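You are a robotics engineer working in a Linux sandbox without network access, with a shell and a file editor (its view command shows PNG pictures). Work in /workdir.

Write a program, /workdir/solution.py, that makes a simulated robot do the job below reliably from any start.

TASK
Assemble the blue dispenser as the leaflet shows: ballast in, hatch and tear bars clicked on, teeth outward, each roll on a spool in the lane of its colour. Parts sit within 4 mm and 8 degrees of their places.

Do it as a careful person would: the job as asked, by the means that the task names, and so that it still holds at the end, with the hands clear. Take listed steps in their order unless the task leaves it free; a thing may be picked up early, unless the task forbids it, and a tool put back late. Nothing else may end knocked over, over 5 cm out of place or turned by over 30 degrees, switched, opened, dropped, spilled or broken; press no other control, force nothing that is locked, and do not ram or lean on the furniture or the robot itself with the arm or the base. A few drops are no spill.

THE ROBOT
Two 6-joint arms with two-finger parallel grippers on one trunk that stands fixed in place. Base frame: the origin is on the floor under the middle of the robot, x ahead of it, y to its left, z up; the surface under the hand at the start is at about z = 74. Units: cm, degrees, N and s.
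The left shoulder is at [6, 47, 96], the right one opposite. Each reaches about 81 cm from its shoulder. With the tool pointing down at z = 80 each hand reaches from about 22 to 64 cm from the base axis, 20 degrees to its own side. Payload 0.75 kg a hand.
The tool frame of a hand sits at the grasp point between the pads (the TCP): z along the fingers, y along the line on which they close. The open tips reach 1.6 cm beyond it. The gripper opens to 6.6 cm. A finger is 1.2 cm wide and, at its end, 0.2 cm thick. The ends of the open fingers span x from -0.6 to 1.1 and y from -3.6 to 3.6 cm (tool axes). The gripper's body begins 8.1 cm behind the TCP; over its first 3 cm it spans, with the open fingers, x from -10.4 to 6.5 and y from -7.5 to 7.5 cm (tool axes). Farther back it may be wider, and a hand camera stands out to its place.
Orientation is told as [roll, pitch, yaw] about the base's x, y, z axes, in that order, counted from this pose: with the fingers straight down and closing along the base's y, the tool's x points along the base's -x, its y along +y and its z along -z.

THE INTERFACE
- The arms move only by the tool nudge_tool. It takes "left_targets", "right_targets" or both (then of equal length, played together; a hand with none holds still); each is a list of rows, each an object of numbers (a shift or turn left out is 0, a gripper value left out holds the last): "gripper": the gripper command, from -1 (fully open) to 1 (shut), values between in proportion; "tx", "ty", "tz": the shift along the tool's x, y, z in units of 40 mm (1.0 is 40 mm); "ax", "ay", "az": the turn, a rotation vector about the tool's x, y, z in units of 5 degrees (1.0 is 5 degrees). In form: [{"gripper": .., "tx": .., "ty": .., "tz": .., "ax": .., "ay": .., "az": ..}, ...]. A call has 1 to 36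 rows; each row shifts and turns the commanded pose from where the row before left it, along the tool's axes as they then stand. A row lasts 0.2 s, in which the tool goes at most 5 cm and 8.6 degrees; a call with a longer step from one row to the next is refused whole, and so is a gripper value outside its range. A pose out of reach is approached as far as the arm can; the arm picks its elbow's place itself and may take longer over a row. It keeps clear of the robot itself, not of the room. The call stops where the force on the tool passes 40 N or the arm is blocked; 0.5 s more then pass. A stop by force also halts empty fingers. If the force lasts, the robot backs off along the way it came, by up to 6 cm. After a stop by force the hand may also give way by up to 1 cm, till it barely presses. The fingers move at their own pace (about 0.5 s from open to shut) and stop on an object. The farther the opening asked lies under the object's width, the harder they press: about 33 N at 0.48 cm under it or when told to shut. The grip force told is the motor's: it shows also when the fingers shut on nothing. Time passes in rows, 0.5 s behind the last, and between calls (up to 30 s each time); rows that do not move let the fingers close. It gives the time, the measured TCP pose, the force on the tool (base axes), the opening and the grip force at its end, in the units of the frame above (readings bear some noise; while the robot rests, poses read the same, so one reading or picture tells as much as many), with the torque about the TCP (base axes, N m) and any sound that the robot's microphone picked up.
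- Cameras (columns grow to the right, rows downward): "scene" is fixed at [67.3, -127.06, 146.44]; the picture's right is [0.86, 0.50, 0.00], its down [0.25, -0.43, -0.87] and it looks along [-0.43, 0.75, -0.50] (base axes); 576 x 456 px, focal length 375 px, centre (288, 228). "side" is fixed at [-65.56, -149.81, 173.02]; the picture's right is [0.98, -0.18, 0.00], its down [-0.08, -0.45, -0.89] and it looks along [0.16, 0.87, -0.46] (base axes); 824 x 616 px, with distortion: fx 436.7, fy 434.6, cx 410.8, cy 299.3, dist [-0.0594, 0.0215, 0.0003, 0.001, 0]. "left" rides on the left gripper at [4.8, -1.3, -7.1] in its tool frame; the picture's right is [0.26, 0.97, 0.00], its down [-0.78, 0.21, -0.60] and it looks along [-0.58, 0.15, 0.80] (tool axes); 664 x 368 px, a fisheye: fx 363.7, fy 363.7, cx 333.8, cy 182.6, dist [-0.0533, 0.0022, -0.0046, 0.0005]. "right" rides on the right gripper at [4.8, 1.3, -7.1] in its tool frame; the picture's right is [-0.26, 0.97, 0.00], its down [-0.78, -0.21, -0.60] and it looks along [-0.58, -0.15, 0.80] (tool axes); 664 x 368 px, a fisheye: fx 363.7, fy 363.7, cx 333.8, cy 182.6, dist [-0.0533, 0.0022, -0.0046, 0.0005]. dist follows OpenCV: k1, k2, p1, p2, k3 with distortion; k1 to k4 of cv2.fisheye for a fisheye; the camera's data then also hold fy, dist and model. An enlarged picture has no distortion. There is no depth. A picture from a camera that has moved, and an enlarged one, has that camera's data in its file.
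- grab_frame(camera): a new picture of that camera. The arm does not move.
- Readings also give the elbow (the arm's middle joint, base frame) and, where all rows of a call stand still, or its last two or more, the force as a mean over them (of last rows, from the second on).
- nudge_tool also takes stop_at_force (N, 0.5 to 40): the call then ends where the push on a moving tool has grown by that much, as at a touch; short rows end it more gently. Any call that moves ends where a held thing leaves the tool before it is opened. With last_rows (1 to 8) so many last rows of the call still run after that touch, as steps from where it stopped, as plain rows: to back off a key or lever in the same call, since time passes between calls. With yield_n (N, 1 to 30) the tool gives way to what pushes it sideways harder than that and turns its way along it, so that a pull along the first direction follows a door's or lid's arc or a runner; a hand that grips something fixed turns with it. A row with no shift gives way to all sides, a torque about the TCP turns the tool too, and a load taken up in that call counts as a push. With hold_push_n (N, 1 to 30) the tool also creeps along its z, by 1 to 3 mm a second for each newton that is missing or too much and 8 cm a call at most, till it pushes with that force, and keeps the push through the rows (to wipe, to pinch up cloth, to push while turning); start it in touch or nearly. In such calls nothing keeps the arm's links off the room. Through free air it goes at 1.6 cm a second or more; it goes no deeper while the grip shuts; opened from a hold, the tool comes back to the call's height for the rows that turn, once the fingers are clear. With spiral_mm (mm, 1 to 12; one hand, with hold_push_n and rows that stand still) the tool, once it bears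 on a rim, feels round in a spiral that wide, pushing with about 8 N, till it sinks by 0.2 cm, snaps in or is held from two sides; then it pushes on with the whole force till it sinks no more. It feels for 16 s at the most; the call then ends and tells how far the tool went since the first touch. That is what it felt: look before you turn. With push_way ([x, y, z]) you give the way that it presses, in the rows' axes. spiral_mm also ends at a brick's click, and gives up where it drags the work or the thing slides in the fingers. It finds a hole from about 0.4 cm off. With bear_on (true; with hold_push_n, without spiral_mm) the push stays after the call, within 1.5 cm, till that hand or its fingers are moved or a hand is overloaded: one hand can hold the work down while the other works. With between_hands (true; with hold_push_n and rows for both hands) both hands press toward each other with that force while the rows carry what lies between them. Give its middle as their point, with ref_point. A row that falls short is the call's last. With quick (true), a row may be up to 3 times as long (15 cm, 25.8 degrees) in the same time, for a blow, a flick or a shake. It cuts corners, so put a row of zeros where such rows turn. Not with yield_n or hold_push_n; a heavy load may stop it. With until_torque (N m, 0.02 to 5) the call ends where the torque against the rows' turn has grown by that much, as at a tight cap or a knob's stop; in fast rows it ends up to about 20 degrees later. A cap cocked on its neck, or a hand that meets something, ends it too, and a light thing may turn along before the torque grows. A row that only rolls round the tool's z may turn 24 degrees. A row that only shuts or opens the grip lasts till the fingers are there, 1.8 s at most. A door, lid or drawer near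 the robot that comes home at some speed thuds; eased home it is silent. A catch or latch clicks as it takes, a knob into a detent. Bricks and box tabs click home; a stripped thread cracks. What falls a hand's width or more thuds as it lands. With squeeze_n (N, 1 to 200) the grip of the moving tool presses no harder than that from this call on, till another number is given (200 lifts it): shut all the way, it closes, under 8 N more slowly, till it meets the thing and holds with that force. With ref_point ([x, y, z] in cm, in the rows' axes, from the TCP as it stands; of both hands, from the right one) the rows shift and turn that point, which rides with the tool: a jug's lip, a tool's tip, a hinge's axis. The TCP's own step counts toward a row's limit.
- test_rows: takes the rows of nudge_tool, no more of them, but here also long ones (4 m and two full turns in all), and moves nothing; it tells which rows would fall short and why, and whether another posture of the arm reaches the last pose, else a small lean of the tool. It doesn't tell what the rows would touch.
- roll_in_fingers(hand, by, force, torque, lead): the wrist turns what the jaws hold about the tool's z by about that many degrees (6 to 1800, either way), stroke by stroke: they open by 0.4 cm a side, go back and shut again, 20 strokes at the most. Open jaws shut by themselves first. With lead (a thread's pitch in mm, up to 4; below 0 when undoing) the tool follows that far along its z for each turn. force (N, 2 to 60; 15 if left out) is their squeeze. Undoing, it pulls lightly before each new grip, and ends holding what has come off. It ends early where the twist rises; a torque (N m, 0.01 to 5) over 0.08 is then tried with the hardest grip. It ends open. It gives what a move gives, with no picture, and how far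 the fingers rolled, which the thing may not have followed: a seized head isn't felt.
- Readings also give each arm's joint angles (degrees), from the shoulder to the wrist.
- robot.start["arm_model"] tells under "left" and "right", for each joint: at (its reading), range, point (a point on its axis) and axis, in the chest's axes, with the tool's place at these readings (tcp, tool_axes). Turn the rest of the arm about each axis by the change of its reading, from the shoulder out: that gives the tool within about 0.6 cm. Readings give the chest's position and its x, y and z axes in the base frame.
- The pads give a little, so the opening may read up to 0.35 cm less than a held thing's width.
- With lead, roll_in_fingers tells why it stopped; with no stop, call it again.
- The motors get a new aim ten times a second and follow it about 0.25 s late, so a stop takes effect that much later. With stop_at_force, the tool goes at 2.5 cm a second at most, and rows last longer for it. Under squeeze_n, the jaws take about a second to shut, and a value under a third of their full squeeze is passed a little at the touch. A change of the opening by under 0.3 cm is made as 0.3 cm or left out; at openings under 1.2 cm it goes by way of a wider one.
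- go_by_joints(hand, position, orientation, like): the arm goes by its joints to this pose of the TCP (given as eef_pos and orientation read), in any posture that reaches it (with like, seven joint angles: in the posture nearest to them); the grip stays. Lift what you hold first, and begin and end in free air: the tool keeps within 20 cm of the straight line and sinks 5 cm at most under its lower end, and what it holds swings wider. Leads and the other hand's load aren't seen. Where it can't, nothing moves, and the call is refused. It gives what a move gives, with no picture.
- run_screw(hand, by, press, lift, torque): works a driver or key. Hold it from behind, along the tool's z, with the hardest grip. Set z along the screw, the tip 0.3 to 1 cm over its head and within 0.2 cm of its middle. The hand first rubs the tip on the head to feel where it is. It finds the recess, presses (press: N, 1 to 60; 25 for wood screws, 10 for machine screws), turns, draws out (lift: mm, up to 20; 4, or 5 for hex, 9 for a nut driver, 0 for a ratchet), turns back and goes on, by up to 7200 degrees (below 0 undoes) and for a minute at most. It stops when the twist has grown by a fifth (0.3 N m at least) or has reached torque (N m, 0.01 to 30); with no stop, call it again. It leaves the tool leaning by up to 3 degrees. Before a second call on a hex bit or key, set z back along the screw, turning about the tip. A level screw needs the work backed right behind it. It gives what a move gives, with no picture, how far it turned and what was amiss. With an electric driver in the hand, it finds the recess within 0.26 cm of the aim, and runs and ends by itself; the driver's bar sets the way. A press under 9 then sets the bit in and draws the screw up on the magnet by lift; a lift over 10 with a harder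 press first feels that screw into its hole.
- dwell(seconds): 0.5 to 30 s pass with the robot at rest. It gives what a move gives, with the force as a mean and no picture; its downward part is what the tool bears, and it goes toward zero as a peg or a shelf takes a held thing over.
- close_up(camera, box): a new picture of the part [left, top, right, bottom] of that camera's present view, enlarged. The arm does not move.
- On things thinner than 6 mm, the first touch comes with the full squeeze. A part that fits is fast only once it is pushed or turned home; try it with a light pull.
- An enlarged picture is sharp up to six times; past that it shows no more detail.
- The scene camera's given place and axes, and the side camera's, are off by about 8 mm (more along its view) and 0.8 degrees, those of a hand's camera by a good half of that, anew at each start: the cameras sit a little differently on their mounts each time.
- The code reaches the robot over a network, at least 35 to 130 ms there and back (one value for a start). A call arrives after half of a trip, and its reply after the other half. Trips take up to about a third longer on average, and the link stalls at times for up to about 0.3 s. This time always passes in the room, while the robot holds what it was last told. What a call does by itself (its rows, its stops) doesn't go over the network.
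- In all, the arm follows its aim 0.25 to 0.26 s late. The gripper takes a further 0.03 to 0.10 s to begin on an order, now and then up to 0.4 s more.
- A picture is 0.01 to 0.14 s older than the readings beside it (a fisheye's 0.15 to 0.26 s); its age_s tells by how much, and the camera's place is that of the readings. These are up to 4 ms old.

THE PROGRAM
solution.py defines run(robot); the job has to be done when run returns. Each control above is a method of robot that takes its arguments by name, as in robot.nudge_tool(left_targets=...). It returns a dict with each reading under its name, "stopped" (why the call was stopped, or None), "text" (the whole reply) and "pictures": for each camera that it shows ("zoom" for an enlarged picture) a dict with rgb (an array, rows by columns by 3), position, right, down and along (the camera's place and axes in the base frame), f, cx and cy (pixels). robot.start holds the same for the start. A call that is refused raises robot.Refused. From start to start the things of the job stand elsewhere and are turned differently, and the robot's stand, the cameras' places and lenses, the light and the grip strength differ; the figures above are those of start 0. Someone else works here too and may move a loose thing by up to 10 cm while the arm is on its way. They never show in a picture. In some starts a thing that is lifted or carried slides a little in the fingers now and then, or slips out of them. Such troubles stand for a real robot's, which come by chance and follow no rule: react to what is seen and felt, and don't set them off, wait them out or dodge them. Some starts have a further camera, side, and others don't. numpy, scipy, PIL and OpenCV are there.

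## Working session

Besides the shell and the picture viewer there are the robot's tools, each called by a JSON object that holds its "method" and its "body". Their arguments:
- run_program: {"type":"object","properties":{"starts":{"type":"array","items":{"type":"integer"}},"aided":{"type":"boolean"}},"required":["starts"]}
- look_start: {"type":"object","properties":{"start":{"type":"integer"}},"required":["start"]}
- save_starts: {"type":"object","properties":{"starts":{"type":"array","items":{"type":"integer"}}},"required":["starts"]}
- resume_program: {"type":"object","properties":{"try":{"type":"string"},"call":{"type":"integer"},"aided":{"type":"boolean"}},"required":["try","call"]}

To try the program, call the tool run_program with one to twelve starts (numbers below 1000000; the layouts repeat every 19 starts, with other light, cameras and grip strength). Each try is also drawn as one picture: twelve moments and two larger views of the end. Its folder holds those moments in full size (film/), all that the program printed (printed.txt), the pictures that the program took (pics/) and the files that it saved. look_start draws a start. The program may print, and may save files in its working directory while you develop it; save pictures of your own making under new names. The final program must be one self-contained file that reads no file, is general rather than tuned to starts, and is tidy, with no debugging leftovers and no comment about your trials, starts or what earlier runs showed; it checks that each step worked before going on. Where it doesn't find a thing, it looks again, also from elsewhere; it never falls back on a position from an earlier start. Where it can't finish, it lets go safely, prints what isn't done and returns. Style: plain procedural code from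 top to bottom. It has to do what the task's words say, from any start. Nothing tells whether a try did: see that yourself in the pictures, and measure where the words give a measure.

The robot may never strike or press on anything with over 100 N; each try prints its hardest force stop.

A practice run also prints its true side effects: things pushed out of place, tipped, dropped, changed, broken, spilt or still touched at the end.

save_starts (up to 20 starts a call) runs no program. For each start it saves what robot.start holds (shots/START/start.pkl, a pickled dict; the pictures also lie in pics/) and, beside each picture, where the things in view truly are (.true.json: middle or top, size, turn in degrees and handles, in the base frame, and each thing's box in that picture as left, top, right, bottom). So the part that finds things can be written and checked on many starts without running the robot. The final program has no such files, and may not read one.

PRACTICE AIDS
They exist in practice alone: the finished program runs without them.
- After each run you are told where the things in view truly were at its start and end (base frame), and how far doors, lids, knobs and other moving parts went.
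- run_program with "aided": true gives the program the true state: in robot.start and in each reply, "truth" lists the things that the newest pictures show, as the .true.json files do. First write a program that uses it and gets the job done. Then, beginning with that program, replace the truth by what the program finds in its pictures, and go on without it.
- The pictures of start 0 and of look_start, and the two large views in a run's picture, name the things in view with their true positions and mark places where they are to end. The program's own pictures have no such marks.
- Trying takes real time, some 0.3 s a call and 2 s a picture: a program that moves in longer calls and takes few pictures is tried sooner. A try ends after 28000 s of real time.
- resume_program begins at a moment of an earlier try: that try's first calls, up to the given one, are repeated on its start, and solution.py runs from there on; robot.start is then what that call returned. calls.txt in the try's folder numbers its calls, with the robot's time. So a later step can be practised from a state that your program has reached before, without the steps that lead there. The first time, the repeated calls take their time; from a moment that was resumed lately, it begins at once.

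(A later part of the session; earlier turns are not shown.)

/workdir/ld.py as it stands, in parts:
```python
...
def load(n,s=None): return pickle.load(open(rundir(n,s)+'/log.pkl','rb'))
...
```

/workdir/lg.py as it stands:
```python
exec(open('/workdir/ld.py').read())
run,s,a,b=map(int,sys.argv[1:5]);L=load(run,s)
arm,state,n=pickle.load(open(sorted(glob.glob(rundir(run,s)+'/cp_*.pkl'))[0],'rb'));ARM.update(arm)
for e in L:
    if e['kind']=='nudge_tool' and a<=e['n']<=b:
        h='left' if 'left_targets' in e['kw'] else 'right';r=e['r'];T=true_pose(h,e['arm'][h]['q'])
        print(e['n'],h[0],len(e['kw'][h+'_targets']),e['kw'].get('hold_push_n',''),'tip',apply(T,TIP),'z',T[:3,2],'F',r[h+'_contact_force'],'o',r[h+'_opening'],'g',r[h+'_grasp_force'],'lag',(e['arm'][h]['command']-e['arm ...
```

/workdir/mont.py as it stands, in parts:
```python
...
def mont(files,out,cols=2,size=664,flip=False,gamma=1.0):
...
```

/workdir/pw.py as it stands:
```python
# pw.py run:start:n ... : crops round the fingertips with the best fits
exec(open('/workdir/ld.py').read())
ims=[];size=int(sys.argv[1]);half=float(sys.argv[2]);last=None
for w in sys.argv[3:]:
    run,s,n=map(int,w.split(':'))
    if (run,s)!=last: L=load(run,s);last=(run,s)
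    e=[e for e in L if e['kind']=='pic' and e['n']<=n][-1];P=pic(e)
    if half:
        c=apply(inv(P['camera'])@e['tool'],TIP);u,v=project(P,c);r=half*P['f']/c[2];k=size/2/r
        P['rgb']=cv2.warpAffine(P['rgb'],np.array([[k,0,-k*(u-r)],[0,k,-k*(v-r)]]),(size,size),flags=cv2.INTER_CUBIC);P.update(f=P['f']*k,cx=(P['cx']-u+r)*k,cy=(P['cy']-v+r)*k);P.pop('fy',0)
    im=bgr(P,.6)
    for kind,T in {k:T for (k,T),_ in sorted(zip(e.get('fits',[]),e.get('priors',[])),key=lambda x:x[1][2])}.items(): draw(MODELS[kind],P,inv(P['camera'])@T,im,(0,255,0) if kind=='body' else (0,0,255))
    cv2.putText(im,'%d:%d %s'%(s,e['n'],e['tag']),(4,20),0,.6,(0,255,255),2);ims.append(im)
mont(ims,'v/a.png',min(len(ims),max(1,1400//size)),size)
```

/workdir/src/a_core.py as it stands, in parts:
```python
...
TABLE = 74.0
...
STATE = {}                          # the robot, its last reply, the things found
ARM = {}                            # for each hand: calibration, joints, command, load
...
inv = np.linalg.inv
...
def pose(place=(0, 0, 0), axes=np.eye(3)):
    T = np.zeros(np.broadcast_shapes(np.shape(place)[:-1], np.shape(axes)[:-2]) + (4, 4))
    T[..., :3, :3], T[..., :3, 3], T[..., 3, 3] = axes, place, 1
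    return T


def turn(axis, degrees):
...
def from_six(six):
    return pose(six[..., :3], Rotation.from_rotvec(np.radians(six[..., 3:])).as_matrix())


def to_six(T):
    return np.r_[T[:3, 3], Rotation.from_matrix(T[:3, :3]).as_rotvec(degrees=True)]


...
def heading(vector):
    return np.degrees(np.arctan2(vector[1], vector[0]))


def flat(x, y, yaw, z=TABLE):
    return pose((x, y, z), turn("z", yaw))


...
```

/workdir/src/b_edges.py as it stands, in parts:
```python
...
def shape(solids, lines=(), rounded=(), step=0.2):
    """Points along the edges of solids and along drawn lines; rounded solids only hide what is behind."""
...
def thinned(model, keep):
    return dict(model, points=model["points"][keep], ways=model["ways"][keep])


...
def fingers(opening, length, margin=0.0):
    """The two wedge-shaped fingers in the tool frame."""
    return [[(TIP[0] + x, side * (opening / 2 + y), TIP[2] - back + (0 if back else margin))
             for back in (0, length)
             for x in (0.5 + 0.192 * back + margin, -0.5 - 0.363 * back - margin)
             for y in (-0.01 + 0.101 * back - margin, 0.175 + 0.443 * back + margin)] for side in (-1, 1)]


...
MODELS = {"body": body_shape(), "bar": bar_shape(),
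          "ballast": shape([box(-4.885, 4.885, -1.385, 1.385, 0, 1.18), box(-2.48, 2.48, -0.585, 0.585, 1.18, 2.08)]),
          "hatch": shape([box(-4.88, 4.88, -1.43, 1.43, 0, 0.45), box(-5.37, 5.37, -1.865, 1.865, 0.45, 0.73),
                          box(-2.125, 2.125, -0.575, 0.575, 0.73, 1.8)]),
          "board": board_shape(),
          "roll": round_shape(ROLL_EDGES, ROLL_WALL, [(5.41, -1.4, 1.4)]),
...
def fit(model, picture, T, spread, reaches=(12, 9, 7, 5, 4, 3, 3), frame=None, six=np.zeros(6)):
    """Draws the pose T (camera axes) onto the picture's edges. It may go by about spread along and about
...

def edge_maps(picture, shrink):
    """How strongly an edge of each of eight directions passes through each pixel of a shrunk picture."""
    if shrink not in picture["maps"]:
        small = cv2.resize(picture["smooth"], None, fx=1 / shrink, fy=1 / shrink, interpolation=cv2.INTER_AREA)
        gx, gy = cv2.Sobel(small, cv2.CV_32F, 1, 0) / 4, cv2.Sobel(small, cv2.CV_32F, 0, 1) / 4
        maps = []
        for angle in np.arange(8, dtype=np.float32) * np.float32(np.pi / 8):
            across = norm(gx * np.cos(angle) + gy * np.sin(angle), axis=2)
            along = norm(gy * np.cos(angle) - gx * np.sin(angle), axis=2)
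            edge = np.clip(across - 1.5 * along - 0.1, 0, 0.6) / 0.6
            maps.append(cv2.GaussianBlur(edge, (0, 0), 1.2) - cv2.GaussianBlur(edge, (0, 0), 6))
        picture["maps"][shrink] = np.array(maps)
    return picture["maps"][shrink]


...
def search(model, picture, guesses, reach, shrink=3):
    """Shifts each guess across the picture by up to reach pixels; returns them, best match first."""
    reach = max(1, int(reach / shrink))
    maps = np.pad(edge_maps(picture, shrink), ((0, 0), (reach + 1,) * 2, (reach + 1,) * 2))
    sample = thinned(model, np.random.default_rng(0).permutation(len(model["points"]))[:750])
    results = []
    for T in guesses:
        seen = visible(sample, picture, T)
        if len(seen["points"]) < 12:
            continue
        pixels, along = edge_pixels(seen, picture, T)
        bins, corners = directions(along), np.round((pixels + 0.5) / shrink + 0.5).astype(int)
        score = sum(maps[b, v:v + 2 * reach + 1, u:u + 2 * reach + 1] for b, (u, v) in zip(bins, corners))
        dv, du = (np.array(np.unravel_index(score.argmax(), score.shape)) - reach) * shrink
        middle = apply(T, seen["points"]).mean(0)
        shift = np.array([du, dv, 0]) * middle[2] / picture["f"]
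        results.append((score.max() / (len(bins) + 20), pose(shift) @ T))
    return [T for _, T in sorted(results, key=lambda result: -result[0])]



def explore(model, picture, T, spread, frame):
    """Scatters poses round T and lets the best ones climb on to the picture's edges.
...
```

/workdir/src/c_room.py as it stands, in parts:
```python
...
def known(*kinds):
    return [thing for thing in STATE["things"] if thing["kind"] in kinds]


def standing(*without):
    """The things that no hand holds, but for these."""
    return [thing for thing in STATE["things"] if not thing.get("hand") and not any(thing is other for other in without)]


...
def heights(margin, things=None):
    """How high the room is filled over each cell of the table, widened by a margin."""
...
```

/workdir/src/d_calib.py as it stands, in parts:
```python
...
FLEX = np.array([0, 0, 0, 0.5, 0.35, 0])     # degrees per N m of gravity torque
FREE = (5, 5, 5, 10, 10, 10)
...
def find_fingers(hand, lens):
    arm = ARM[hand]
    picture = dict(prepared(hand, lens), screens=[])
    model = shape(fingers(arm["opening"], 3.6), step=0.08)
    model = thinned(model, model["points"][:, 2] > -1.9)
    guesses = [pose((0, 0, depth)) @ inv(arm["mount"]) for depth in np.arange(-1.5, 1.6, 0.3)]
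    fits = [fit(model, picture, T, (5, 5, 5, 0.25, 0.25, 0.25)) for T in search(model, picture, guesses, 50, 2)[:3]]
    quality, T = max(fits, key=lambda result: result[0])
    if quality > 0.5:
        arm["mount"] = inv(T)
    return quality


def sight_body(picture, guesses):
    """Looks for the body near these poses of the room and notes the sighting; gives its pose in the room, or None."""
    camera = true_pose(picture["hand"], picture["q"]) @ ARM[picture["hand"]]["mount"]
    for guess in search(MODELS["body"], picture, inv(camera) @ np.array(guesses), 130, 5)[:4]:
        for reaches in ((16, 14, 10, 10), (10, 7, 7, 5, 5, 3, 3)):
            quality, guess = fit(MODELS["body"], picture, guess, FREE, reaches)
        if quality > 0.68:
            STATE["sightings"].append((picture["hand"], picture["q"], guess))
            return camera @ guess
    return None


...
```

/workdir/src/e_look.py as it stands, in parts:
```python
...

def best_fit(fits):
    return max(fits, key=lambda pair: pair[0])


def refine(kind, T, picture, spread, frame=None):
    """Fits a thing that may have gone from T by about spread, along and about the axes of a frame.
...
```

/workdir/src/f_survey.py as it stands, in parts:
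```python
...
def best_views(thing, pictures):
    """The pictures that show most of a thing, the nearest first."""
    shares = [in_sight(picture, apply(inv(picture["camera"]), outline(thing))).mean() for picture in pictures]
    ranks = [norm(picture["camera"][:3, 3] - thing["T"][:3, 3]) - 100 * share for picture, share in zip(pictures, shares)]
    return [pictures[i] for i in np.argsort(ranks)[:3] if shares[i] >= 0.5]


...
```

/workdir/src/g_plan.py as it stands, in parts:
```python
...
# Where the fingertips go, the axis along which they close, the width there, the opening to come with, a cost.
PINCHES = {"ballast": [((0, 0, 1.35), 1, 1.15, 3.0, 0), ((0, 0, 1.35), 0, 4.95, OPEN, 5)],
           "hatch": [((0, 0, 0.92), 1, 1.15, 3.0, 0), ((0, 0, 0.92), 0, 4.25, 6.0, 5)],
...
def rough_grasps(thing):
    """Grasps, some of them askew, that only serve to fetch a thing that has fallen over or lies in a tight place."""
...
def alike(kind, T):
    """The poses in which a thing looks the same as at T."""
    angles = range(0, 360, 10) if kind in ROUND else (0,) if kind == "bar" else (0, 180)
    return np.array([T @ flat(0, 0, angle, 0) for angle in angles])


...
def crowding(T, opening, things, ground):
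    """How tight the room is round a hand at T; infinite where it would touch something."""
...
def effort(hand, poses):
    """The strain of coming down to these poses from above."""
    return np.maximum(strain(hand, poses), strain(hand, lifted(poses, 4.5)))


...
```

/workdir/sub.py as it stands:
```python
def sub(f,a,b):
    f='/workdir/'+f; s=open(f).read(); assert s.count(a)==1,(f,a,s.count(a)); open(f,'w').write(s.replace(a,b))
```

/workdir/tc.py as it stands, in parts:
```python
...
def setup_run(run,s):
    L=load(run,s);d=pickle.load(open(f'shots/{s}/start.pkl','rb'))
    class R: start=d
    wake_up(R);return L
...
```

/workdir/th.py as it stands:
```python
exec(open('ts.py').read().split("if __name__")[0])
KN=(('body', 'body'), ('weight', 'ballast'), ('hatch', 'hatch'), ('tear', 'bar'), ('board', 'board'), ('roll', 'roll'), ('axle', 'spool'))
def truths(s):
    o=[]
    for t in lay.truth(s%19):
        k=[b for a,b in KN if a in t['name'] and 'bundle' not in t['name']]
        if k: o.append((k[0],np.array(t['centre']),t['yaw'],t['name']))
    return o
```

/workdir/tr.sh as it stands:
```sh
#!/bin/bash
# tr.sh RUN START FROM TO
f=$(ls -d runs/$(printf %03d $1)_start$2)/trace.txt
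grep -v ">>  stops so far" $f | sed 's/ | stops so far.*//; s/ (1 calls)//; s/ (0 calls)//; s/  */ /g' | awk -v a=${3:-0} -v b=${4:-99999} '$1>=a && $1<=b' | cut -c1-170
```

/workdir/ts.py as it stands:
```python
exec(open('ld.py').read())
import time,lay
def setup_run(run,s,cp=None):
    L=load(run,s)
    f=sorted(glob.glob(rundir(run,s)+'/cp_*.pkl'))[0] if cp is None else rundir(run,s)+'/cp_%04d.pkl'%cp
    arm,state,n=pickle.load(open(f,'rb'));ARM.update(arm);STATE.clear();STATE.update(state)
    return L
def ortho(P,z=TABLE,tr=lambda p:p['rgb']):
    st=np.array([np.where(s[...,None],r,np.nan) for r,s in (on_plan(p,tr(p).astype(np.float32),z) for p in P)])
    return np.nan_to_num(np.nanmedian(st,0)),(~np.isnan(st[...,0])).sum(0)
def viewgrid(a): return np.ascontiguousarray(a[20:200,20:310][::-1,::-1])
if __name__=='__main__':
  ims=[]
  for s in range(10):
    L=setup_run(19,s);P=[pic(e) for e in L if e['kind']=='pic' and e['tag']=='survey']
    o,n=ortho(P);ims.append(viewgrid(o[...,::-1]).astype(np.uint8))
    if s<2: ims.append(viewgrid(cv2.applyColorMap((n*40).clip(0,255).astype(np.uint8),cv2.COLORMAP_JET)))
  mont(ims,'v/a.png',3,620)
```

View /workdir/v/a.png

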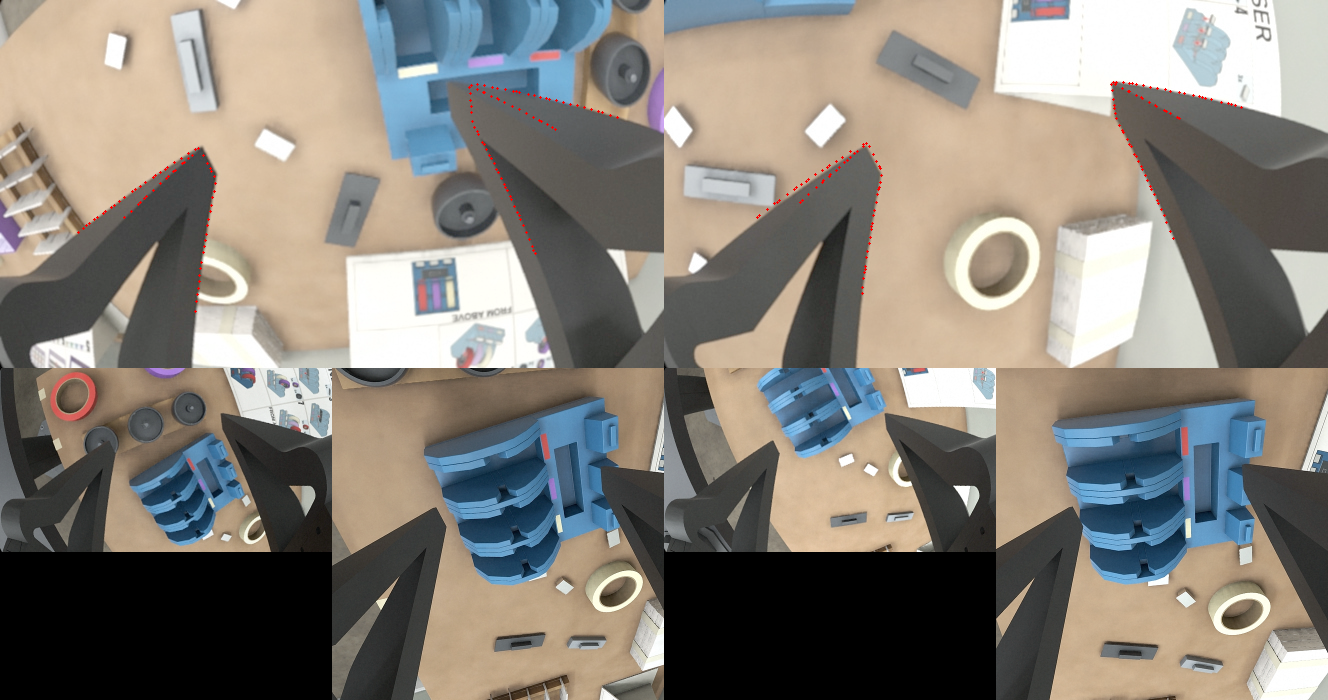

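```bash
cd /workdir && cat > t9.py <<'E'
exec(open('th.py').read())
model = shape(fingers(6.6, 3.6), step=0.08);model = thinned(model, model["points"][:, 2] > -1.9)
for s in (11,7,4,0):
  L=load(24,s);ps=[e for e in L if e['kind']=='pic'];e=ps[0];P=dict(pic(e),screens=[]);m0=inv(e['tool'])@P['camera']
  later=[x for x in ps[2:] if x['pic']['hand']=='right' and x['pic'].get('model')=='fisheye']
  for x in [e]+later[:1]:
    Q=dict(pic(x),screens=[]);guesses = [pose((0, 0, depth),turn('z',r)) @ inv(m0) for depth in np.arange(-1.8, 1.9, 0.3) for r in (-1.2,0,1.2)]
    G=search(model, Q, guesses, 60, 2)[:8]
    for sp in (.25,.5,1):
        q,T = best_fit([fit(model, Q, T, (5, 5, 5, .25,.25,sp)) for T in G]);print(s,sp,'%.2f'%q,(inv(T)-m0)[:3,3],to_six(inv(m0)@inv(T))[3:],end=' | ')
    print()
L=load(24,5);ps=[e for e in L if e['kind']=='pic' and e['pic'].get('model')!='fisheye']
for e in ps:
    P=pic(e);cam=P['camera'];r=[]
    for guess in search(MODELS["body"], P, inv(cam) @ np.array([flat(52.4,-20.2,y,z) for y in range(0,360,4) for z in (70,74,78)]), 130, 5)[:4]:
        g=cam@guess
        for reaches in ((16, 14, 10, 10), (10, 7, 7, 5, 5, 3, 3)): quality, guess = fit(MODELS["body"], P, guess, FREE, reaches)
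        print(e['n'],'%.2f'%quality,g[:3,3],round(heading(g[:3,0])),(cam@guess)[:3,3],(cam@guess)[:3,2])
E
python3 t9.py
```

```text
11 0.25 0.86 [-0.28  0.08  0.49] [-0.03  0.01  1.  ] | 11 0.5 0.85 [-0.28  0.07  0.48] [-0.01  0.1   0.95] | 11 1 0.84 [-0.31  0.16  0.49] [ 0.01 -0.53  0.81] | 
11 0.25 0.85 [-0.28  0.08  0.47] [-0.01  0.02  0.91] | 11 0.5 0.86 [-0.31  0.11  0.48] [ 0.04 -0.29  0.62] | 11 1 0.87 [-0.28  0.03  0.46] [0.01 0.28 0.76] | 
7 0.25 0.90 [ 0.06 -0.34  0.34] [ 0.08 -0.05 -0.09] | 7 0.5 0.90 [ 0.06 -0.35  0.34] [ 0.08 -0.02 -0.1 ] | 7 1 0.90 [ 0.06 -0.35  0.34] [ 0.09 -0.   -0.11] | 
7 0.25 0.85 [ 0.06 -0.35  0.32] [ 0.06 -0.01 -0.15] | 7 0.5 0.88 [ 0.04 -0.3   0.31] [ 0.09 -0.39 -0.4 ] | 7 1 0.86 [ 0.03 -0.26  0.32] [ 0.1  -0.57 -0.32] | 
4 0.25 0.89 [0.04 0.04 0.35] [ 0.04 -0.   -0.87] | 4 0.5 0.90 [0.05 0.   0.35] [-0.    0.32 -0.62] | 4 1 0.89 [0.03 0.09 0.35] [ 0.03 -0.24 -0.78] | 
4 0.25 0.90 [0.04 0.04 0.33] [ 0.05  0.02 -0.93] | 4 0.5 0.89 [ 0.06 -0.02  0.33] [ 0.01  0.4  -0.72] | 4 1 0.90 [ 0.06 -0.04  0.32] [ 0.02  0.55 -0.79] | 
0 0.25 0.89 [ 0.29 -0.45 -0.02] [-0.02 -0.03 -0.27] | 0 0.5 0.89 [ 0.28 -0.41 -0.05] [ 0.04 -0.35 -0.55] | 0 1 0.88 [ 0.27 -0.39 -0.04] [ 0.03 -0.48 -0.51] | 
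0 0.25 0.82 [ 0.3  -0.46 -0.02] [-0.04 -0.01 -0.27] | 0 0.5 0.86 [ 0.27 -0.43 -0.06] [ 0.04 -0.28 -0.64] | 0 1 0.86 [ 0.3  -0.52 -0.06] [-0.    0.29 -0.53] | 
5 0.94 [ 49.48 -19.34  73.25] 100 [ 48.96 -18.8   72.98] [ 0.09 -0.1   0.99]
5 0.36 [ 49.53 -19.06  73.12] 104 [ 49.15 -18.54  73.33] [ 0.04 -0.09  1.  ]
5 0.44 [ 49.57 -18.79  72.98] 96 [ 49.18 -19.05  72.38] [0.06 0.03 1.  ]
5 0.28 [ 49.92 -20.56  69.93] 104 [ 49.93 -20.41  69.95] [ 0.   -0.01  1.  ]
9 0.47 [ 50.05 -18.99  73.18] 100 [ 49.51 -18.61  73.69] [ 0.07 -0.04  1.  ]
9 0.44 [ 50.04 -18.72  73.05] 96 [ 49.68 -18.62  73.1 ] [ 0.06 -0.03  1.  ]
9 0.40 [ 50.06 -18.99  73.18] 104 [ 49.59 -18.53  73.54] [ 0.06 -0.09  0.99]
9 0.24 [ 49.55 -18.    76.66] 96 [ 49.67 -18.2   76.04] [0.01 0.   1.  ]
17 0.44 [ 49.56 -19.56  72.71] 100 [ 49.11 -19.25  73.18] [ 0.08 -0.05  1.  ]
17 0.25 [ 48.39 -18.65  75.87] 100 [ 48.84 -18.84  75.29] [-0.02  0.01  1.  ]
17 0.45 [ 49.55 -19.56  72.7 ] 96 [ 49.29 -19.41  72.75] [ 0.09 -0.03  1.  ]
17 0.24 [ 48.63 -18.53  75.9 ] 96 [ 49.04 -18.97  75.6 ] [-0.02  0.03  1.  ]
21 0.50 [ 49.93 -19.06  72.94] 100 [ 49.37 -18.63  73.48] [ 0.08 -0.04  1.  ]
21 0.42 [ 49.94 -18.53  72.71] 96 [ 49.66 -18.62  72.67] [ 0.03 -0.01  1.  ]
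21 0.33 [ 49.94 -19.06  72.94] 104 [ 49.55 -18.61  73.26] [ 0.03 -0.08  1.  ]
21 0.24 [ 49.26 -18.1   76.37] 100 [ 49.56 -17.84  75.65] [-0.03 -0.06  1.  ]
```

```bash
cd /workdir && python3 - <<'E'
from sub import sub
sub('src/d_calib.py','''    guesses = [pose((0, 0, depth)) @ inv(arm["mount"]) for depth in np.arange(-1.5, 1.6, 0.3)]
    fits = [fit(model, picture, T, (5, 5, 5, 0.25, 0.25, 0.25)) for T in search(model, picture, guesses, 50, 2)[:3]]
    quality, T = max(fits, key=lambda result: result[0])
    if quality > 0.5:
        arm["mount"] = inv(T)
    return quality
''','''    guesses = [pose((0, 0, depth), turn("z", roll)) @ inv(arm["mount"])
               for depth in np.arange(-1.8, 1.9, 0.3) for roll in np.arange(-1.8, 1.9, 0.6)]
    quality, T = best_fit(fit(model, picture, T, (5, 5, 5, 0.25, 0.25, 0.25)) for T in search(model, picture, guesses, 60, 2)[:20])
    if quality > 0.5:
        arm["mount"] = inv(T)
''')
sub('src/d_calib.py','''    for guess in search(MODELS["body"], picture, inv(camera) @ np.array(guesses), 130, 5)[:4]:
        for reaches in ((16, 14, 10, 10), (10, 7, 7, 5, 5, 3, 3)):
            quality, guess = fit(MODELS["body"], picture, guess, FREE, reaches)
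''','''    for guess in search(MODELS["body"], picture, inv(camera) @ np.array(guesses), 130, 5)[:6]:
        middle = guess @ pose((0, 0, 5))
        six = explore(MODELS["body"], picture, guess, np.array([0.4, 0.4, 1, 4, 4, 3]), middle)[0]
        guess = middle @ from_six(six) @ inv(middle) @ guess
        for reaches in ((14, 10, 10), (10, 7, 7, 5, 5, 3, 3)):
            quality, guess = fit(MODELS["body"], picture, guess, FREE, reaches)
''')
sub('src/e_look.py','''def best_fit(fits):
    return max(fits, key=lambda pair: pair[0])


''','')
sub('src/b_edges.py','''def edge_maps(picture, shrink):''','''def best_fit(fits):
    return max(fits, key=lambda pair: pair[0])


def edge_maps(picture, shrink):''')
sub('src/b_edges.py','''result[0])]



def explore''','''result[0])]


def explore''')
sub('src/g_plan.py','''"ballast": [((0, 0, 1.35), 1, 1.15, 3.0, 0)''','''"ballast": [((0, 0, 1.35), 1, 1.15, 2.4, 0)''')
E
cat > t9.py <<'E'
exec(open('th.py').read())
_f=fit;cnt=[0]
def fit(*a,**k): cnt[0]+=1;return _f(*a,**k)
for s in (5,0,1,2,3,4,7,8,9,10,11,12):
  setup_run(24,0);L=load(24,s);ps=[e for e in L if e['kind']=='pic' and e['pic'].get('model')!='fisheye' and 'find_body' in e['tag']];o=[]
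  for e in ps*(2 if s==5 else 3):
    P=pic(e);h=P['hand'];ARM[h]['calibration']=np.array([np.zeros(6), FLEX, np.zeros(6)]);ARM[h]['mount']=inv(e['tool'])@P['camera'];cnt[0]=0
    c=truths(s)[0][1];T=sight_body(P,[flat(*c[:2],y) for y in range(0,360,4)]);o.append((T is not None,cnt[0]//2))
  print(s,o)
E
python3 t9.py; ./tr.sh 24 9 140 283 | grep -v "fit \|settle\|CHECK\|press\|see_seat" | cut -c1-250 | head -60
```

```text
5 [(False, 6), (False, 6), (False, 6), (False, 6), (False, 6), (False, 6), (False, 6), (False, 6)]
0 [(True, 2), (False, 6), (False, 6)]
1 [(False, 6), (False, 6), (False, 6)]
2 [(False, 6), (False, 6), (False, 6)]
3 [(False, 6), (False, 6), (False, 6)]
4 [(False, 6), (False, 6), (False, 6)]
7 [(False, 6), (False, 6), (False, 6)]
8 [(True, 5), (False, 6), (True, 5), (False, 6), (False, 6), (False, 6)]
9 [(False, 6), (False, 6), (False, 6)]
10 [(False, 6), (False, 6), (True, 3), (False, 6), (False, 6), (True, 4), (False, 6), (False, 6), (True, 3)]
11 [(False, 6), (False, 6), (False, 6)]
12 [(False, 6), (False, 6), (False, 6), (False, 6), (False, 6), (False, 6), (True, 5), (False, 6), (False, 6)]
 140 confirm right bar body [ 5.6 -9.5 7. ] 0.40
 141 ===== fit_bar real 575 clock 275.1
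 141 plan (19.76 (5.95 right w3.4/t39! 0) put down [ 48. -17. 74.])
 141 take bar (5.95 right w3.4/t39! 0)
 151 seize 3.35 (8 calls)
 153 plan (inf None put down None)
 153 set_aside bar
 157 let_go bar 2.00
 159 recover
 159 take_survey .
 191 take_stock body[43,0] roll[30,26] roll[52,-40] roll[56,33] spool[39,15] spool[29,15] spool[49,16] board[39,15] hatch[38,-1] ballast[38,-1] bar[61,-16] bar[35,-7]
 191 plan (2.44 (1.32 right w3.4/t26 0) place 0)
 191 take bar (1.32 right w3.4/t26 0)
 193 plan (4.37 (2.83 right w3.4/t14 0) place 1)
 193 take bar (2.83 right w3.4/t14 0)
 199 seize 3.35 (4 calls)
 201 plan (-6.88 (0 right w3.4/t12 None) place 1)
 201 line_up bar body [ 0. -9.5 7. ] 1.00
 213 dip 0.25: [-0.02 -0.05 0.34] ang 0.4
 215 >> heard: snap
 216 let_go bar 1.00
 218 confirm right bar body [ 0. -9.5 7. ] 0.40
 219 ===== fit_bar real 830 clock 427.2
 219 recover
 219 take_survey .
 251 take_stock body[43,0] roll[30,26] roll[52,-40] roll[56,33] spool[39,15] spool[29,15] spool[49,16] board[39,15] hatch[38,-1] ballast[38,-1] bar[34,-1] bar[35,-7]
 251 recover
 251 take_survey .
 283 take_stock body[43,0] roll[30,26] roll[52,-40] roll[56,33] spool[39,15] spool[29,15] spool[49,16] board[39,15] hatch[38,-1] ballast[38,-1] bar[34,-1] bar[35,-7]
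 283 Traceback (most recent call last):
 283 END real 988 cpu 101 {'nudge_tool': array([180. , 645.43]), 'grab_frame': array([61. , 71.58]), 'close_up': array([42. , 59.88])}
```

```bash
cd /workdir && python3 - <<'E'
from sub import sub
sub('src/d_calib.py','''    for guess in search(MODELS["body"], picture, inv(camera) @ np.array(guesses), 130, 5)[:6]:
        middle = guess @ pose((0, 0, 5))
        six = explore(MODELS["body"], picture, guess, np.array([0.4, 0.4, 1, 4, 4, 3]), middle)[0]
        guess = middle @ from_six(six) @ inv(middle) @ guess
        for reaches in ((14, 10, 10), (10, 7, 7, 5, 5, 3, 3)):
            quality, guess = fit(MODELS["body"], picture, guess, FREE, reaches)
        if quality > 0.68:
            STATE["sightings"].append((picture["hand"], picture["q"], guess))
            return camera @ guess
''','''    leans = from_six(np.array(list(itertools.product([0], [0], (3.5, 5, 6.5), range(-8, 9, 4), range(-8, 9, 4), (-3, 0, 3)))))
    for upright in search(MODELS["body"], picture, inv(camera) @ np.array(guesses), 130, 5)[:4]:
        for T in [upright] + search(MODELS["body"], picture, upright @ leans @ pose((0, 0, -5)), 30, 4)[:3]:
            for reaches in ((16, 14, 10, 10), (10, 7, 7, 5, 5, 3, 3)):
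                quality, T = fit(MODELS["body"], picture, T, FREE, reaches)
            if quality > 0.68:
                STATE["sightings"].append((picture["hand"], picture["q"], T))
                return camera @ T
''')
E
sed -i 's/^  print(s,o)/  print(s,o,round(time.time()-t0))/; s/o=\[\]$/o=[];t0=time.time()/; s/ps\*(2 if s==5 else 3)/ps/' t9.py; python3 t9.py; ./tr.sh 24 9 141 158 | cut -c1-120; python3 lg.py 24 9 148 152 | cut -c1-120; python3 pw.py 460 0 24:9:143 24:9:153 24:12:92; ./tr.sh 24 12 88 170 | grep -v "CHECK\|take_s" | cut -c1-120
```

```text
5 [(False, 16), (False, 16), (False, 16), (False, 16)] 16
0 [(True, 5)] 1
1 [(False, 16)] 4
2 [(False, 16)] 5
3 [(False, 16)] 3
4 [(False, 16)] 3
7 [(False, 16)] 6
8 [(False, 16), (False, 16)] 4
9 [(False, 16)] 2
10 [(False, 16), (False, 16), (True, 5)] 5
11 [(False, 16)] 3
12 [(False, 16), (False, 16), (False, 16)] 6
 141 fit body q=0.78 [-0.04 0.01 0.04 0.06 0.18 -0. ]
 141 see_seat [-0.05 0.06 -0.02] ang 0.9
 141 fit bar q=0.94 [-0.04 0.03 0.09 1.56 -0.13 0.53]
 141 fit bar q=0.94 [-0.09 -0.03 0.1 1.29 0.53 0.06]
 141 CHECKPOINT
 141 ===== fit_bar real 575 clock 275.1
 141 plan (19.76 (5.95 right w3.4/t39! 0) put down [ 48. -17. 74.])
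 141 take bar (5.95 right w3.4/t39! 0)
 143 fit bar q=0.86 [ 0.15 -0.35 -0.15 -0.44 -0.14 1.25]
 143 fit bar q=0.39 [ 0.2 -0.28 -0.2 -0.05 -0.09 1.45]
 147 settle 0.11 (3 calls)
 151 seize 3.35 (8 calls)
 153 fit bar q=0.86 [-0.27 0.19 0.1 -3.13 -0.29 -4.42]
 153 fit bar q=0.84 [-0.26 -0.01 0.09 1.27 -0.3 1.19]
 153 plan (inf None put down None)
 153 set_aside bar
 155 press 3/30 [25.48 0.92 1.2 ] ang 38.9 F [2.3, 1.1, 5.3]
 156 press 3/20 [25.5 0.89 -1.38] ang 39.0 F [1.5, 0.0, 4.5]
 157 press 1/6 [25.52 0.93 -1.55] ang 38.9 F [3.0, 0.7, 4.9]
 157 let_go bar 2.00
148 r 3  tip [60.21 -7.64 74.99] z [ 0.21  0.59 -0.78] F [-17.2, -8.8, 5.6] o 4.35 g 0.0 lag [-0.2  0.6  0.2  0.3 -0.7 -
149 r 2  tip [60.48 -7.58 74.78] z [ 0.23  0.59 -0.77] F [-3.0, -2.5, 3.4] o 4.35 g 0.0 lag [-0.2  0.8  0.1  0.2 -0.2 -0
150 r 2  tip [60.05 -7.58 74.4 ] z [ 0.21  0.59 -0.78] F [-17.8, -9.0, 4.6] o 4.35 g 0.1 lag [-0.2  0.7 -0.  -0.   0.1 -
151 r 5  tip [60.06 -7.58 74.4 ] z [ 0.21  0.59 -0.78] F [-3.7, -1.6, 2.5] o 3.35 g 32.9 lag [-0.2  0.6  0.1  0.2  0.  -
152 r 6  tip [60.13 -7.71 78.1 ] z [ 0.21  0.59 -0.78] F [16.7, 8.6, -7.1] o 3.35 g 32.5 lag [-0.2 -2.1  0.8 -0.1 -0.1  
 95 settle 0.06 (6 calls)
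 96 fit ballast q=0.90 [-0. 0.01 0.01 0.04 -0.13 0.12]
 96 fit body q=0.69 [ 0.03 0.12 0.03 0. -0.47 0.26]
 96 see_seat [0.07 0.05 3.32] ang 0.3
 102 settle 0.04 (4 calls)
 103 fit ballast q=0.91 [ 0. 0.01 -0. 0.05 0.03 0.15]
 103 fit body q=0.71 [-0. -0.03 0.02 -0.02 -0.48 -0.04]
 103 see_seat [-0.06 -0. 3.41] ang 0.4
 104 dip 2.00: [-0.03 0.08 2.33] ang 0.2
 105 press 4/14 [0.07 0.07 1.98] ang 0.3 F [-2.3, -2.9, 4.1]
 106 press 6/13 [-0.12 0.06 0.1 ] ang 0.4 F [0.7, -2.5, 6.8]
 107 press 1/8 [-0.11 0.06 0.1 ] ang 0.4 F [3.7, 2.0, 3.9]
 107 let_go ballast 0.50
 109 confirm right ballast body [ 0. -5.4 1. ] 0.40
 110 fit body q=0.72 [ 0.02 0.01 0.01 0.14 -0.54 -0.03]
 110 see_seat [-0.1 0.05 0.12] ang 0.5
 110 fit ballast q=0.92 [-0.06 0.04 0.08 0.29 0.54 0.16]
 110 fit ballast q=0.92 [-0.13 -0.05 -0.04 0.62 0.83 0.05]
 110 ===== fit_hatch real 441 clock 229.1
 110 plan (20.20 (6.11 right w3.7/t33! 0) put down [ 52. -33. 74.])
 110 take hatch (6.11 right w3.7/t33! 0)
 113 fit hatch q=0.05 [ 0.64 -0.24 0. 0. 0. -0.16]
 113 fit hatch q=0.03 [-1.66 0.52 0. -0. -0. -0.09]
 113 !! take the hatch is not where it was
 113 recover
 145 plan (inf None None None)
 145 make_room hatch . 1.00
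 145 plan (inf None None None)
 145 plan (inf None None None)
 145 plan (inf None None None)
 145 !! make_room no grasp brings the hatch to its place
 145 recover
```

```bash
cd /workdir && sed -i "s/c=truths(s)\[0\]\[1\]/c=[t[1] for t in truths(s) if t[0]=='body'][0]/" t9.py; python3 t9.py
```

```text
5 [(True, 1), (True, 2), (True, 2), (True, 2)] 7
0 [(True, 1)] 2
1 [(True, 2)] 2
2 [(True, 1)] 2
3 [(True, 1)] 2
4 [(True, 1)] 2
7 [(True, 1)] 2
8 [(True, 1), (True, 1)] 4
9 [(True, 1)] 2
10 [(True, 2), (True, 1), (True, 1)] 6
11 [(True, 1)] 2
12 [(True, 1), (True, 1), (True, 1)] 6
```

View /workdir/v/a.png

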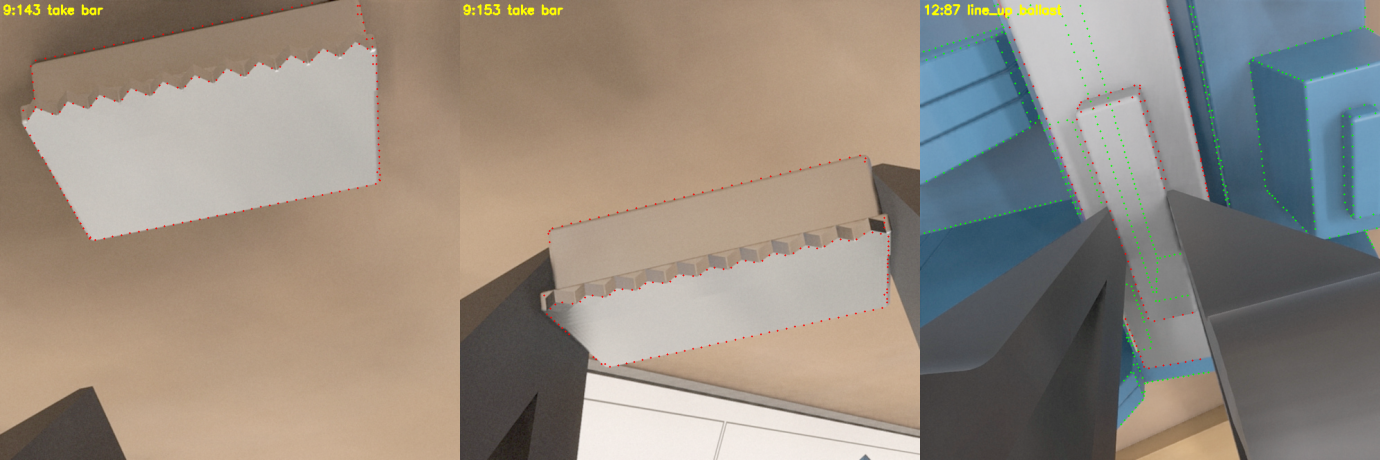

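```bash
cd /workdir && cat > t9.py <<'E'
exec(open('th.py').read())
L=setup_run(24,12,145);t=known('hatch')[0];print(t['T'][:3,3],heading(t['T'][:3,0]))
H=rough_grasps(t);P=alike('hatch',t['T']);g=heights(.5,());r=[]
for h in H:
    e=effort('right',P@h['G']);i=e.argmin()
    if e[i]<np.inf:
        T=P[i]@h['G'];r.append((e[i],h['cost'],crowding(T,h['opening'],[],g),crowding(T,h['opening'],[],g*0+TABLE),crowding(T,h['opening'],[t],g*0),crowding(T,h['opening'],standing(t),g*0)))
r=np.array(r);print(len(H),len(r),np.isfinite(r).sum(0),np.isfinite(r[:,3:]).all(1).sum())
im=cv2.applyColorMap(((heights(0)-TABLE)*20).clip(0,255).astype(np.uint8),cv2.COLORMAP_JET)
Ps=[pic(e) for e in L if e['kind']=='pic' and 113<e['n']<=145];o,n=ortho(Ps)
b=best_views(t,Ps)[0]
mont([viewgrid(o[...,::-1]).astype(np.uint8),viewgrid(im),bgr(b)],'v/a.png',3,460)
E
python3 t9.py
```

```text
[ 71.25 -13.3   74.  ] 71.27746140211605
6898 66 [66 66  4  4 66  0] 0<string>:10: RuntimeWarning: All-NaN slice encountered
```

View /workdir/v/a.png

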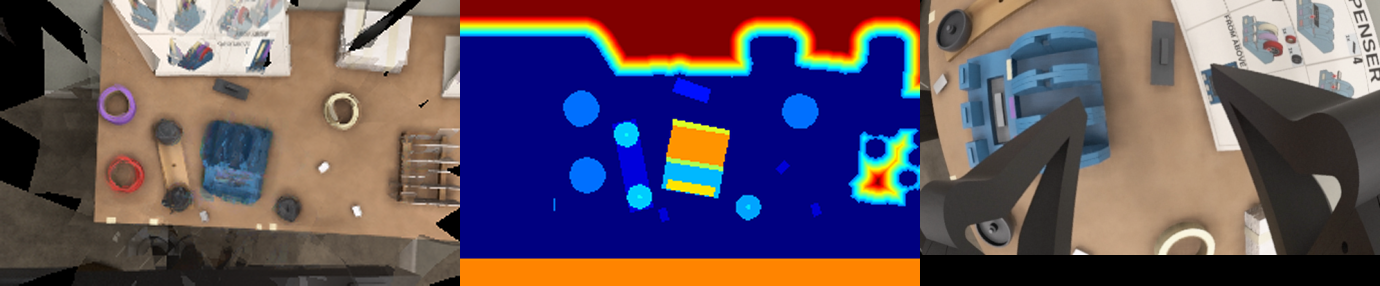

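```bash
cd /workdir && ./tr.sh 24 3 203 760 | grep -v "fit \|CHECK\|take_s\|settle 0.0\|see_seat\| take \|line_up\|confirm\|pass_over" | cut -c1-130
```

```text
 203 ===== fit_roll real 780 clock 390.4
 203 slip_on roll
 203 plan (1.08 (0.41 right w1.5/t0 0) place 15)
 209 settle 0.10 (3 calls)
 214 seize 1.36 (9 calls)
 216 plan (-7.36 (0 right w1.5/t0 None) place 15)
 224 wiggle [-0.01 -0.02 1.36] ang 0.3
 224 dip 1.70: [-0.01 -0.02 1.36] ang 0.3 (2 calls)
 224 let_go roll 1.20
 227 plan (14.87 (0.41 left w2.0/t0 0) pass ([35. -4.8 91.9] [0. 0. 0.] w3.0/t90))
 236 seize 1.89 (6 calls)
 238 plan (14.19 (0 left w2.0/t0 None) pass ([31.3 2.4 88.6] [0. 0. 0.] w3.0/t90))
 253 !! seize the fingers missed the reel
 253 recover
 286 plan (14.38 (0 left w2.0/t3 None) pass ([32.8 0.9 91.9] [0. 0. 0.] w3.0/t90))
 295 settle 0.12 (3 calls)
 303 !! seize the fingers missed the reel
 303 recover
 304 set_aside reel
 307 press 3/30 [-9.47 8.52 3.91] ang 1.6 F [2.8, -2.9, 3.1]
 308 press 3/20 [-9.48 8.59 0.04] ang 1.6 F [3.0, -1.9, 3.2]
 309 press 1/6 [-9.54 8.56 -0.35] ang 1.6 F [2.7, -2.2, 2.4]
 309 let_go reel 2.00
 342 stand_spool spool
 342 plan (0.81 (0.41 left w1.6/t0 0) place 12)
 350 seize 1.47 (5 calls)
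 352 plan (-7.59 (0 left w1.6/t0 None) place 31)
 372 wiggle [0.18 0.08 0.69] ang 0.3
 373 wiggle [ 0.28 -0.02 0.7 ] ang 0.2
 373 dip 0.10: [ 0.28 -0.02 0.7 ] ang 0.2 (3 calls)
 374 press 3/10 [ 0.26 -0.03 0.7 ] ang 0.2 F [7.2, -8.8, 8.2]
 375 press 5/10 [ 0.27 -0.02 0.7 ] ang 0.2 F [7.0, -10.3, 9.9]
 375 plan (-7.59 (0 left w1.6/t0 None) place 31)
 385 wiggle [0.25 0.19 0.69] ang 0.9
 386 wiggle [0.4 0.13 0.69] ang 1.0
 386 dip 0.10: [0.4 0.13 0.69] ang 1.0 (3 calls)
 387 press 3/10 [0.4 0.13 0.69] ang 1.0 F [8.4, -12.2, 8.8]
 388 press 5/10 [0.4 0.12 0.69] ang 1.0 F [8.9, -11.7, 10.0]
 388 plan (-7.59 (0 left w1.6/t0 None) place 20)
 398 wiggle [0.24 0.16 0.66] ang 0.4
 399 wiggle [0.5 0.12 0.64] ang 0.7
 399 dip 0.10: [0.5 0.12 0.64] ang 0.7 (3 calls)
 400 press 3/9 [0.49 0.12 0.64] ang 0.7 F [5.5, -7.1, 7.8]
 401 press 5/9 [0.48 0.11 0.64] ang 0.7 F [5.8, -7.6, 10.3]
 401 !! stand_spool the spool does not go into the board
 401 recover
 433 stand_spool spool
 433 plan (-7.59 (0 left w1.6/t1 None) place 12)
 448 wiggle [0.16 0.1 0.68] ang 0.4
 449 wiggle [0.36 0.01 0.68] ang 0.4
 449 dip 0.10: [0.36 0.01 0.68] ang 0.4 (3 calls)
 450 press 3/10 [0.35 0.01 0.68] ang 0.4 F [5.3, -6.7, 6.7]
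 451 press 5/10 [0.35 0.01 0.68] ang 0.4 F [5.2, -7.0, 9.1]
 451 plan (-7.59 (0 left w1.6/t2 None) place 30)
 480 wiggle [-0.03 0.31 -0.02] ang 0.2
 480 dip 0.10: [-0.03 0.31 -0.02] ang 0.2 (2 calls)
 481 press 3/8 [-0.03 0.31 -0.02] ang 0.2 F [5.5, -7.6, 8.2]
 482 press 1/8 [-0.03 0.31 -0.02] ang 0.2 F [6.0, -7.6, 6.5]
 482 let_go spool 1.40
 485 slip_on roll
 485 plan (0.81 (0.41 left w1.5/t0 0) place 0)
 498 seize 1.33 (11 calls)
 500 plan (-7.59 (0 left w1.5/t0 None) place 1)
 521 wiggle [ 0.26 -0.1 1.84] ang 0.3
 521 dip 1.60: [ 0.26 -0.1 1.84] ang 0.3 (2 calls)
 521 let_go roll 1.20
 524 plan (14.60 (1.57 left w2.0/t36 35) pass ([32.3 0.7 87. ] [0. 0. 0.] w3.0/t90))
 532 seize 1.93 (6 calls)
 534 plan (13.27 (0 left w2.0/t37 None) pass ([34.7 0.9 88.7] [0. 0. 0.] w3.0/t90))
 540 settle 0.10
 545 seize 2.97 (7 calls)
 549 plan (-7.50 (0 right w3.0/t90 None) place 12)
 567 enter_lane reel [50.1 -3.3 80.9]
 568 dip 6.60: [-0.13 -0.11 6.76] ang 0.4
 569 press 2/28 [-0.11 -0.04 3.34] ang 0.4 F [3.1, 4.1, 5.1]
 570 press 1/8 [-0.05 -0.07 3.04] ang 0.4 F [3.2, 3.6, 3.5]
 579 dip 2.20: [ 0.06 -0.11 1.98] ang 0.1
 580 press 4/13 [0. 0.03 0.22] ang 0.3 F [-3.1, -1.0, 7.5]
 581 press 1/8 [-0. 0.03 0.22] ang 0.3 F [-5.3, -4.5, 5.2]
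 581 let_go reel 1.00
 584 ===== fit_roll real 2255 clock 1125.0
 584 slip_on roll
 584 plan (0.81 (0.41 left w1.5/t0 3) place 0)
 595 seize 1.40 (8 calls)
 597 plan (-7.59 (0 left w1.5/t0 None) place 0)
 605 wiggle [-0. -0.19 1.23] ang 0.9
 605 dip 1.74: [-0. -0.19 1.23] ang 0.9 (2 calls)
 605 let_go roll 1.20
 608 plan (14.88 (0.41 left w2.0/t0 3) pass ([31.6 2.1 91. ] [0. 0. 0.] w3.0/t90))
 615 settle 0.10 (4 calls)
 620 seize 1.85 (10 calls)
 622 plan (14.30 (0 left w2.0/t0 None) pass ([40.1 -3.2 91.1] [0. 0. 0.] w3.0/t90))
 628 settle 0.10
 633 seize 2.97 (7 calls)
 638 plan (-7.57 (0 right w3.0/t90 None) place 61)
 645 enter_lane reel [51.1 -8.8 81.1]
 646 dip 6.60: [-0.04 -0.1 6.56] ang 0.2
 647 press 2/27 [-0. 0.02 3.43] ang 0.5 F [2.9, 3.0, 4.7]
 648 press 1/8 [-0. -0.04 3.04] ang 0.5 F [3.5, 2.7, 3.8]
 656 dip 2.20: [0.04 0.06 2.15] ang 0.2
 657 press 4/14 [ 0.04 0.27 -0.06] ang 0.3 F [-0.4, 1.3, 8.9]
 658 press 1/8 [ 0.05 0.27 -0.06] ang 0.3 F [-2.5, -4.3, 5.1]
 658 let_go reel 1.00
 661 ===== fit_roll real 2571 clock 1281.3
 661 slip_on roll
 661 plan (1.50 (0.56 left w1.5/t14 13) place 1)
 670 seize 1.36 (6 calls)
 672 plan (-7.21 (0 left w1.5/t14 None) place 1)
 688 wiggle [-0.08 0.09 1.32] ang 0.3
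 688 dip 1.49: [-0.08 0.09 1.32] ang 0.3 (2 calls)
 688 let_go roll 1.20
 691 plan (14.23 (0.97 left w2.0/t26 33) pass ([33. 4.1 88.3] [0. 0. 0.] w3.0/t90))
 699 seize 1.85 (6 calls)
 701 plan (12.93 (0 left w2.0/t26 None) pass ([31.2 4.6 85.6] [0. 0. 0.] w3.0/t90))
 709 settle 0.11 (3 calls)
 714 seize 2.97 (9 calls)
 718 plan (-7.59 (0 right w3.0/t89 None) place 62)
 738 enter_lane reel [ 52.3 -14.3 81.1]
 739 dip 6.60: [0.09 0.1 6.59] ang 0.7
 740 press 2/27 [0.13 0.14 1.91] ang 1.0 F [4.1, 2.5, 4.0]
 741 press 1/8 [0.16 0.11 1.47] ang 1.0 F [4.9, 3.6, 3.8]
 747 dip 2.20: [-0.07 0.1 2.2 ] ang 0.1
 748 press 4/14 [-0.06 0.17 -0.07] ang 0.4 F [7.4, 5.2, 10.5]
 749 press 1/8 [-0.04 0.15 -0.07] ang 0.2 F [2.0, 0.4, 4.4]
 749 let_go reel 1.00
 753 END real 2939 cpu 195 {'nudge_tool': array([ 550. , 2401.14]), 'grab_frame': array([61. , 69.75]), 'close_up': array([142. , 
```

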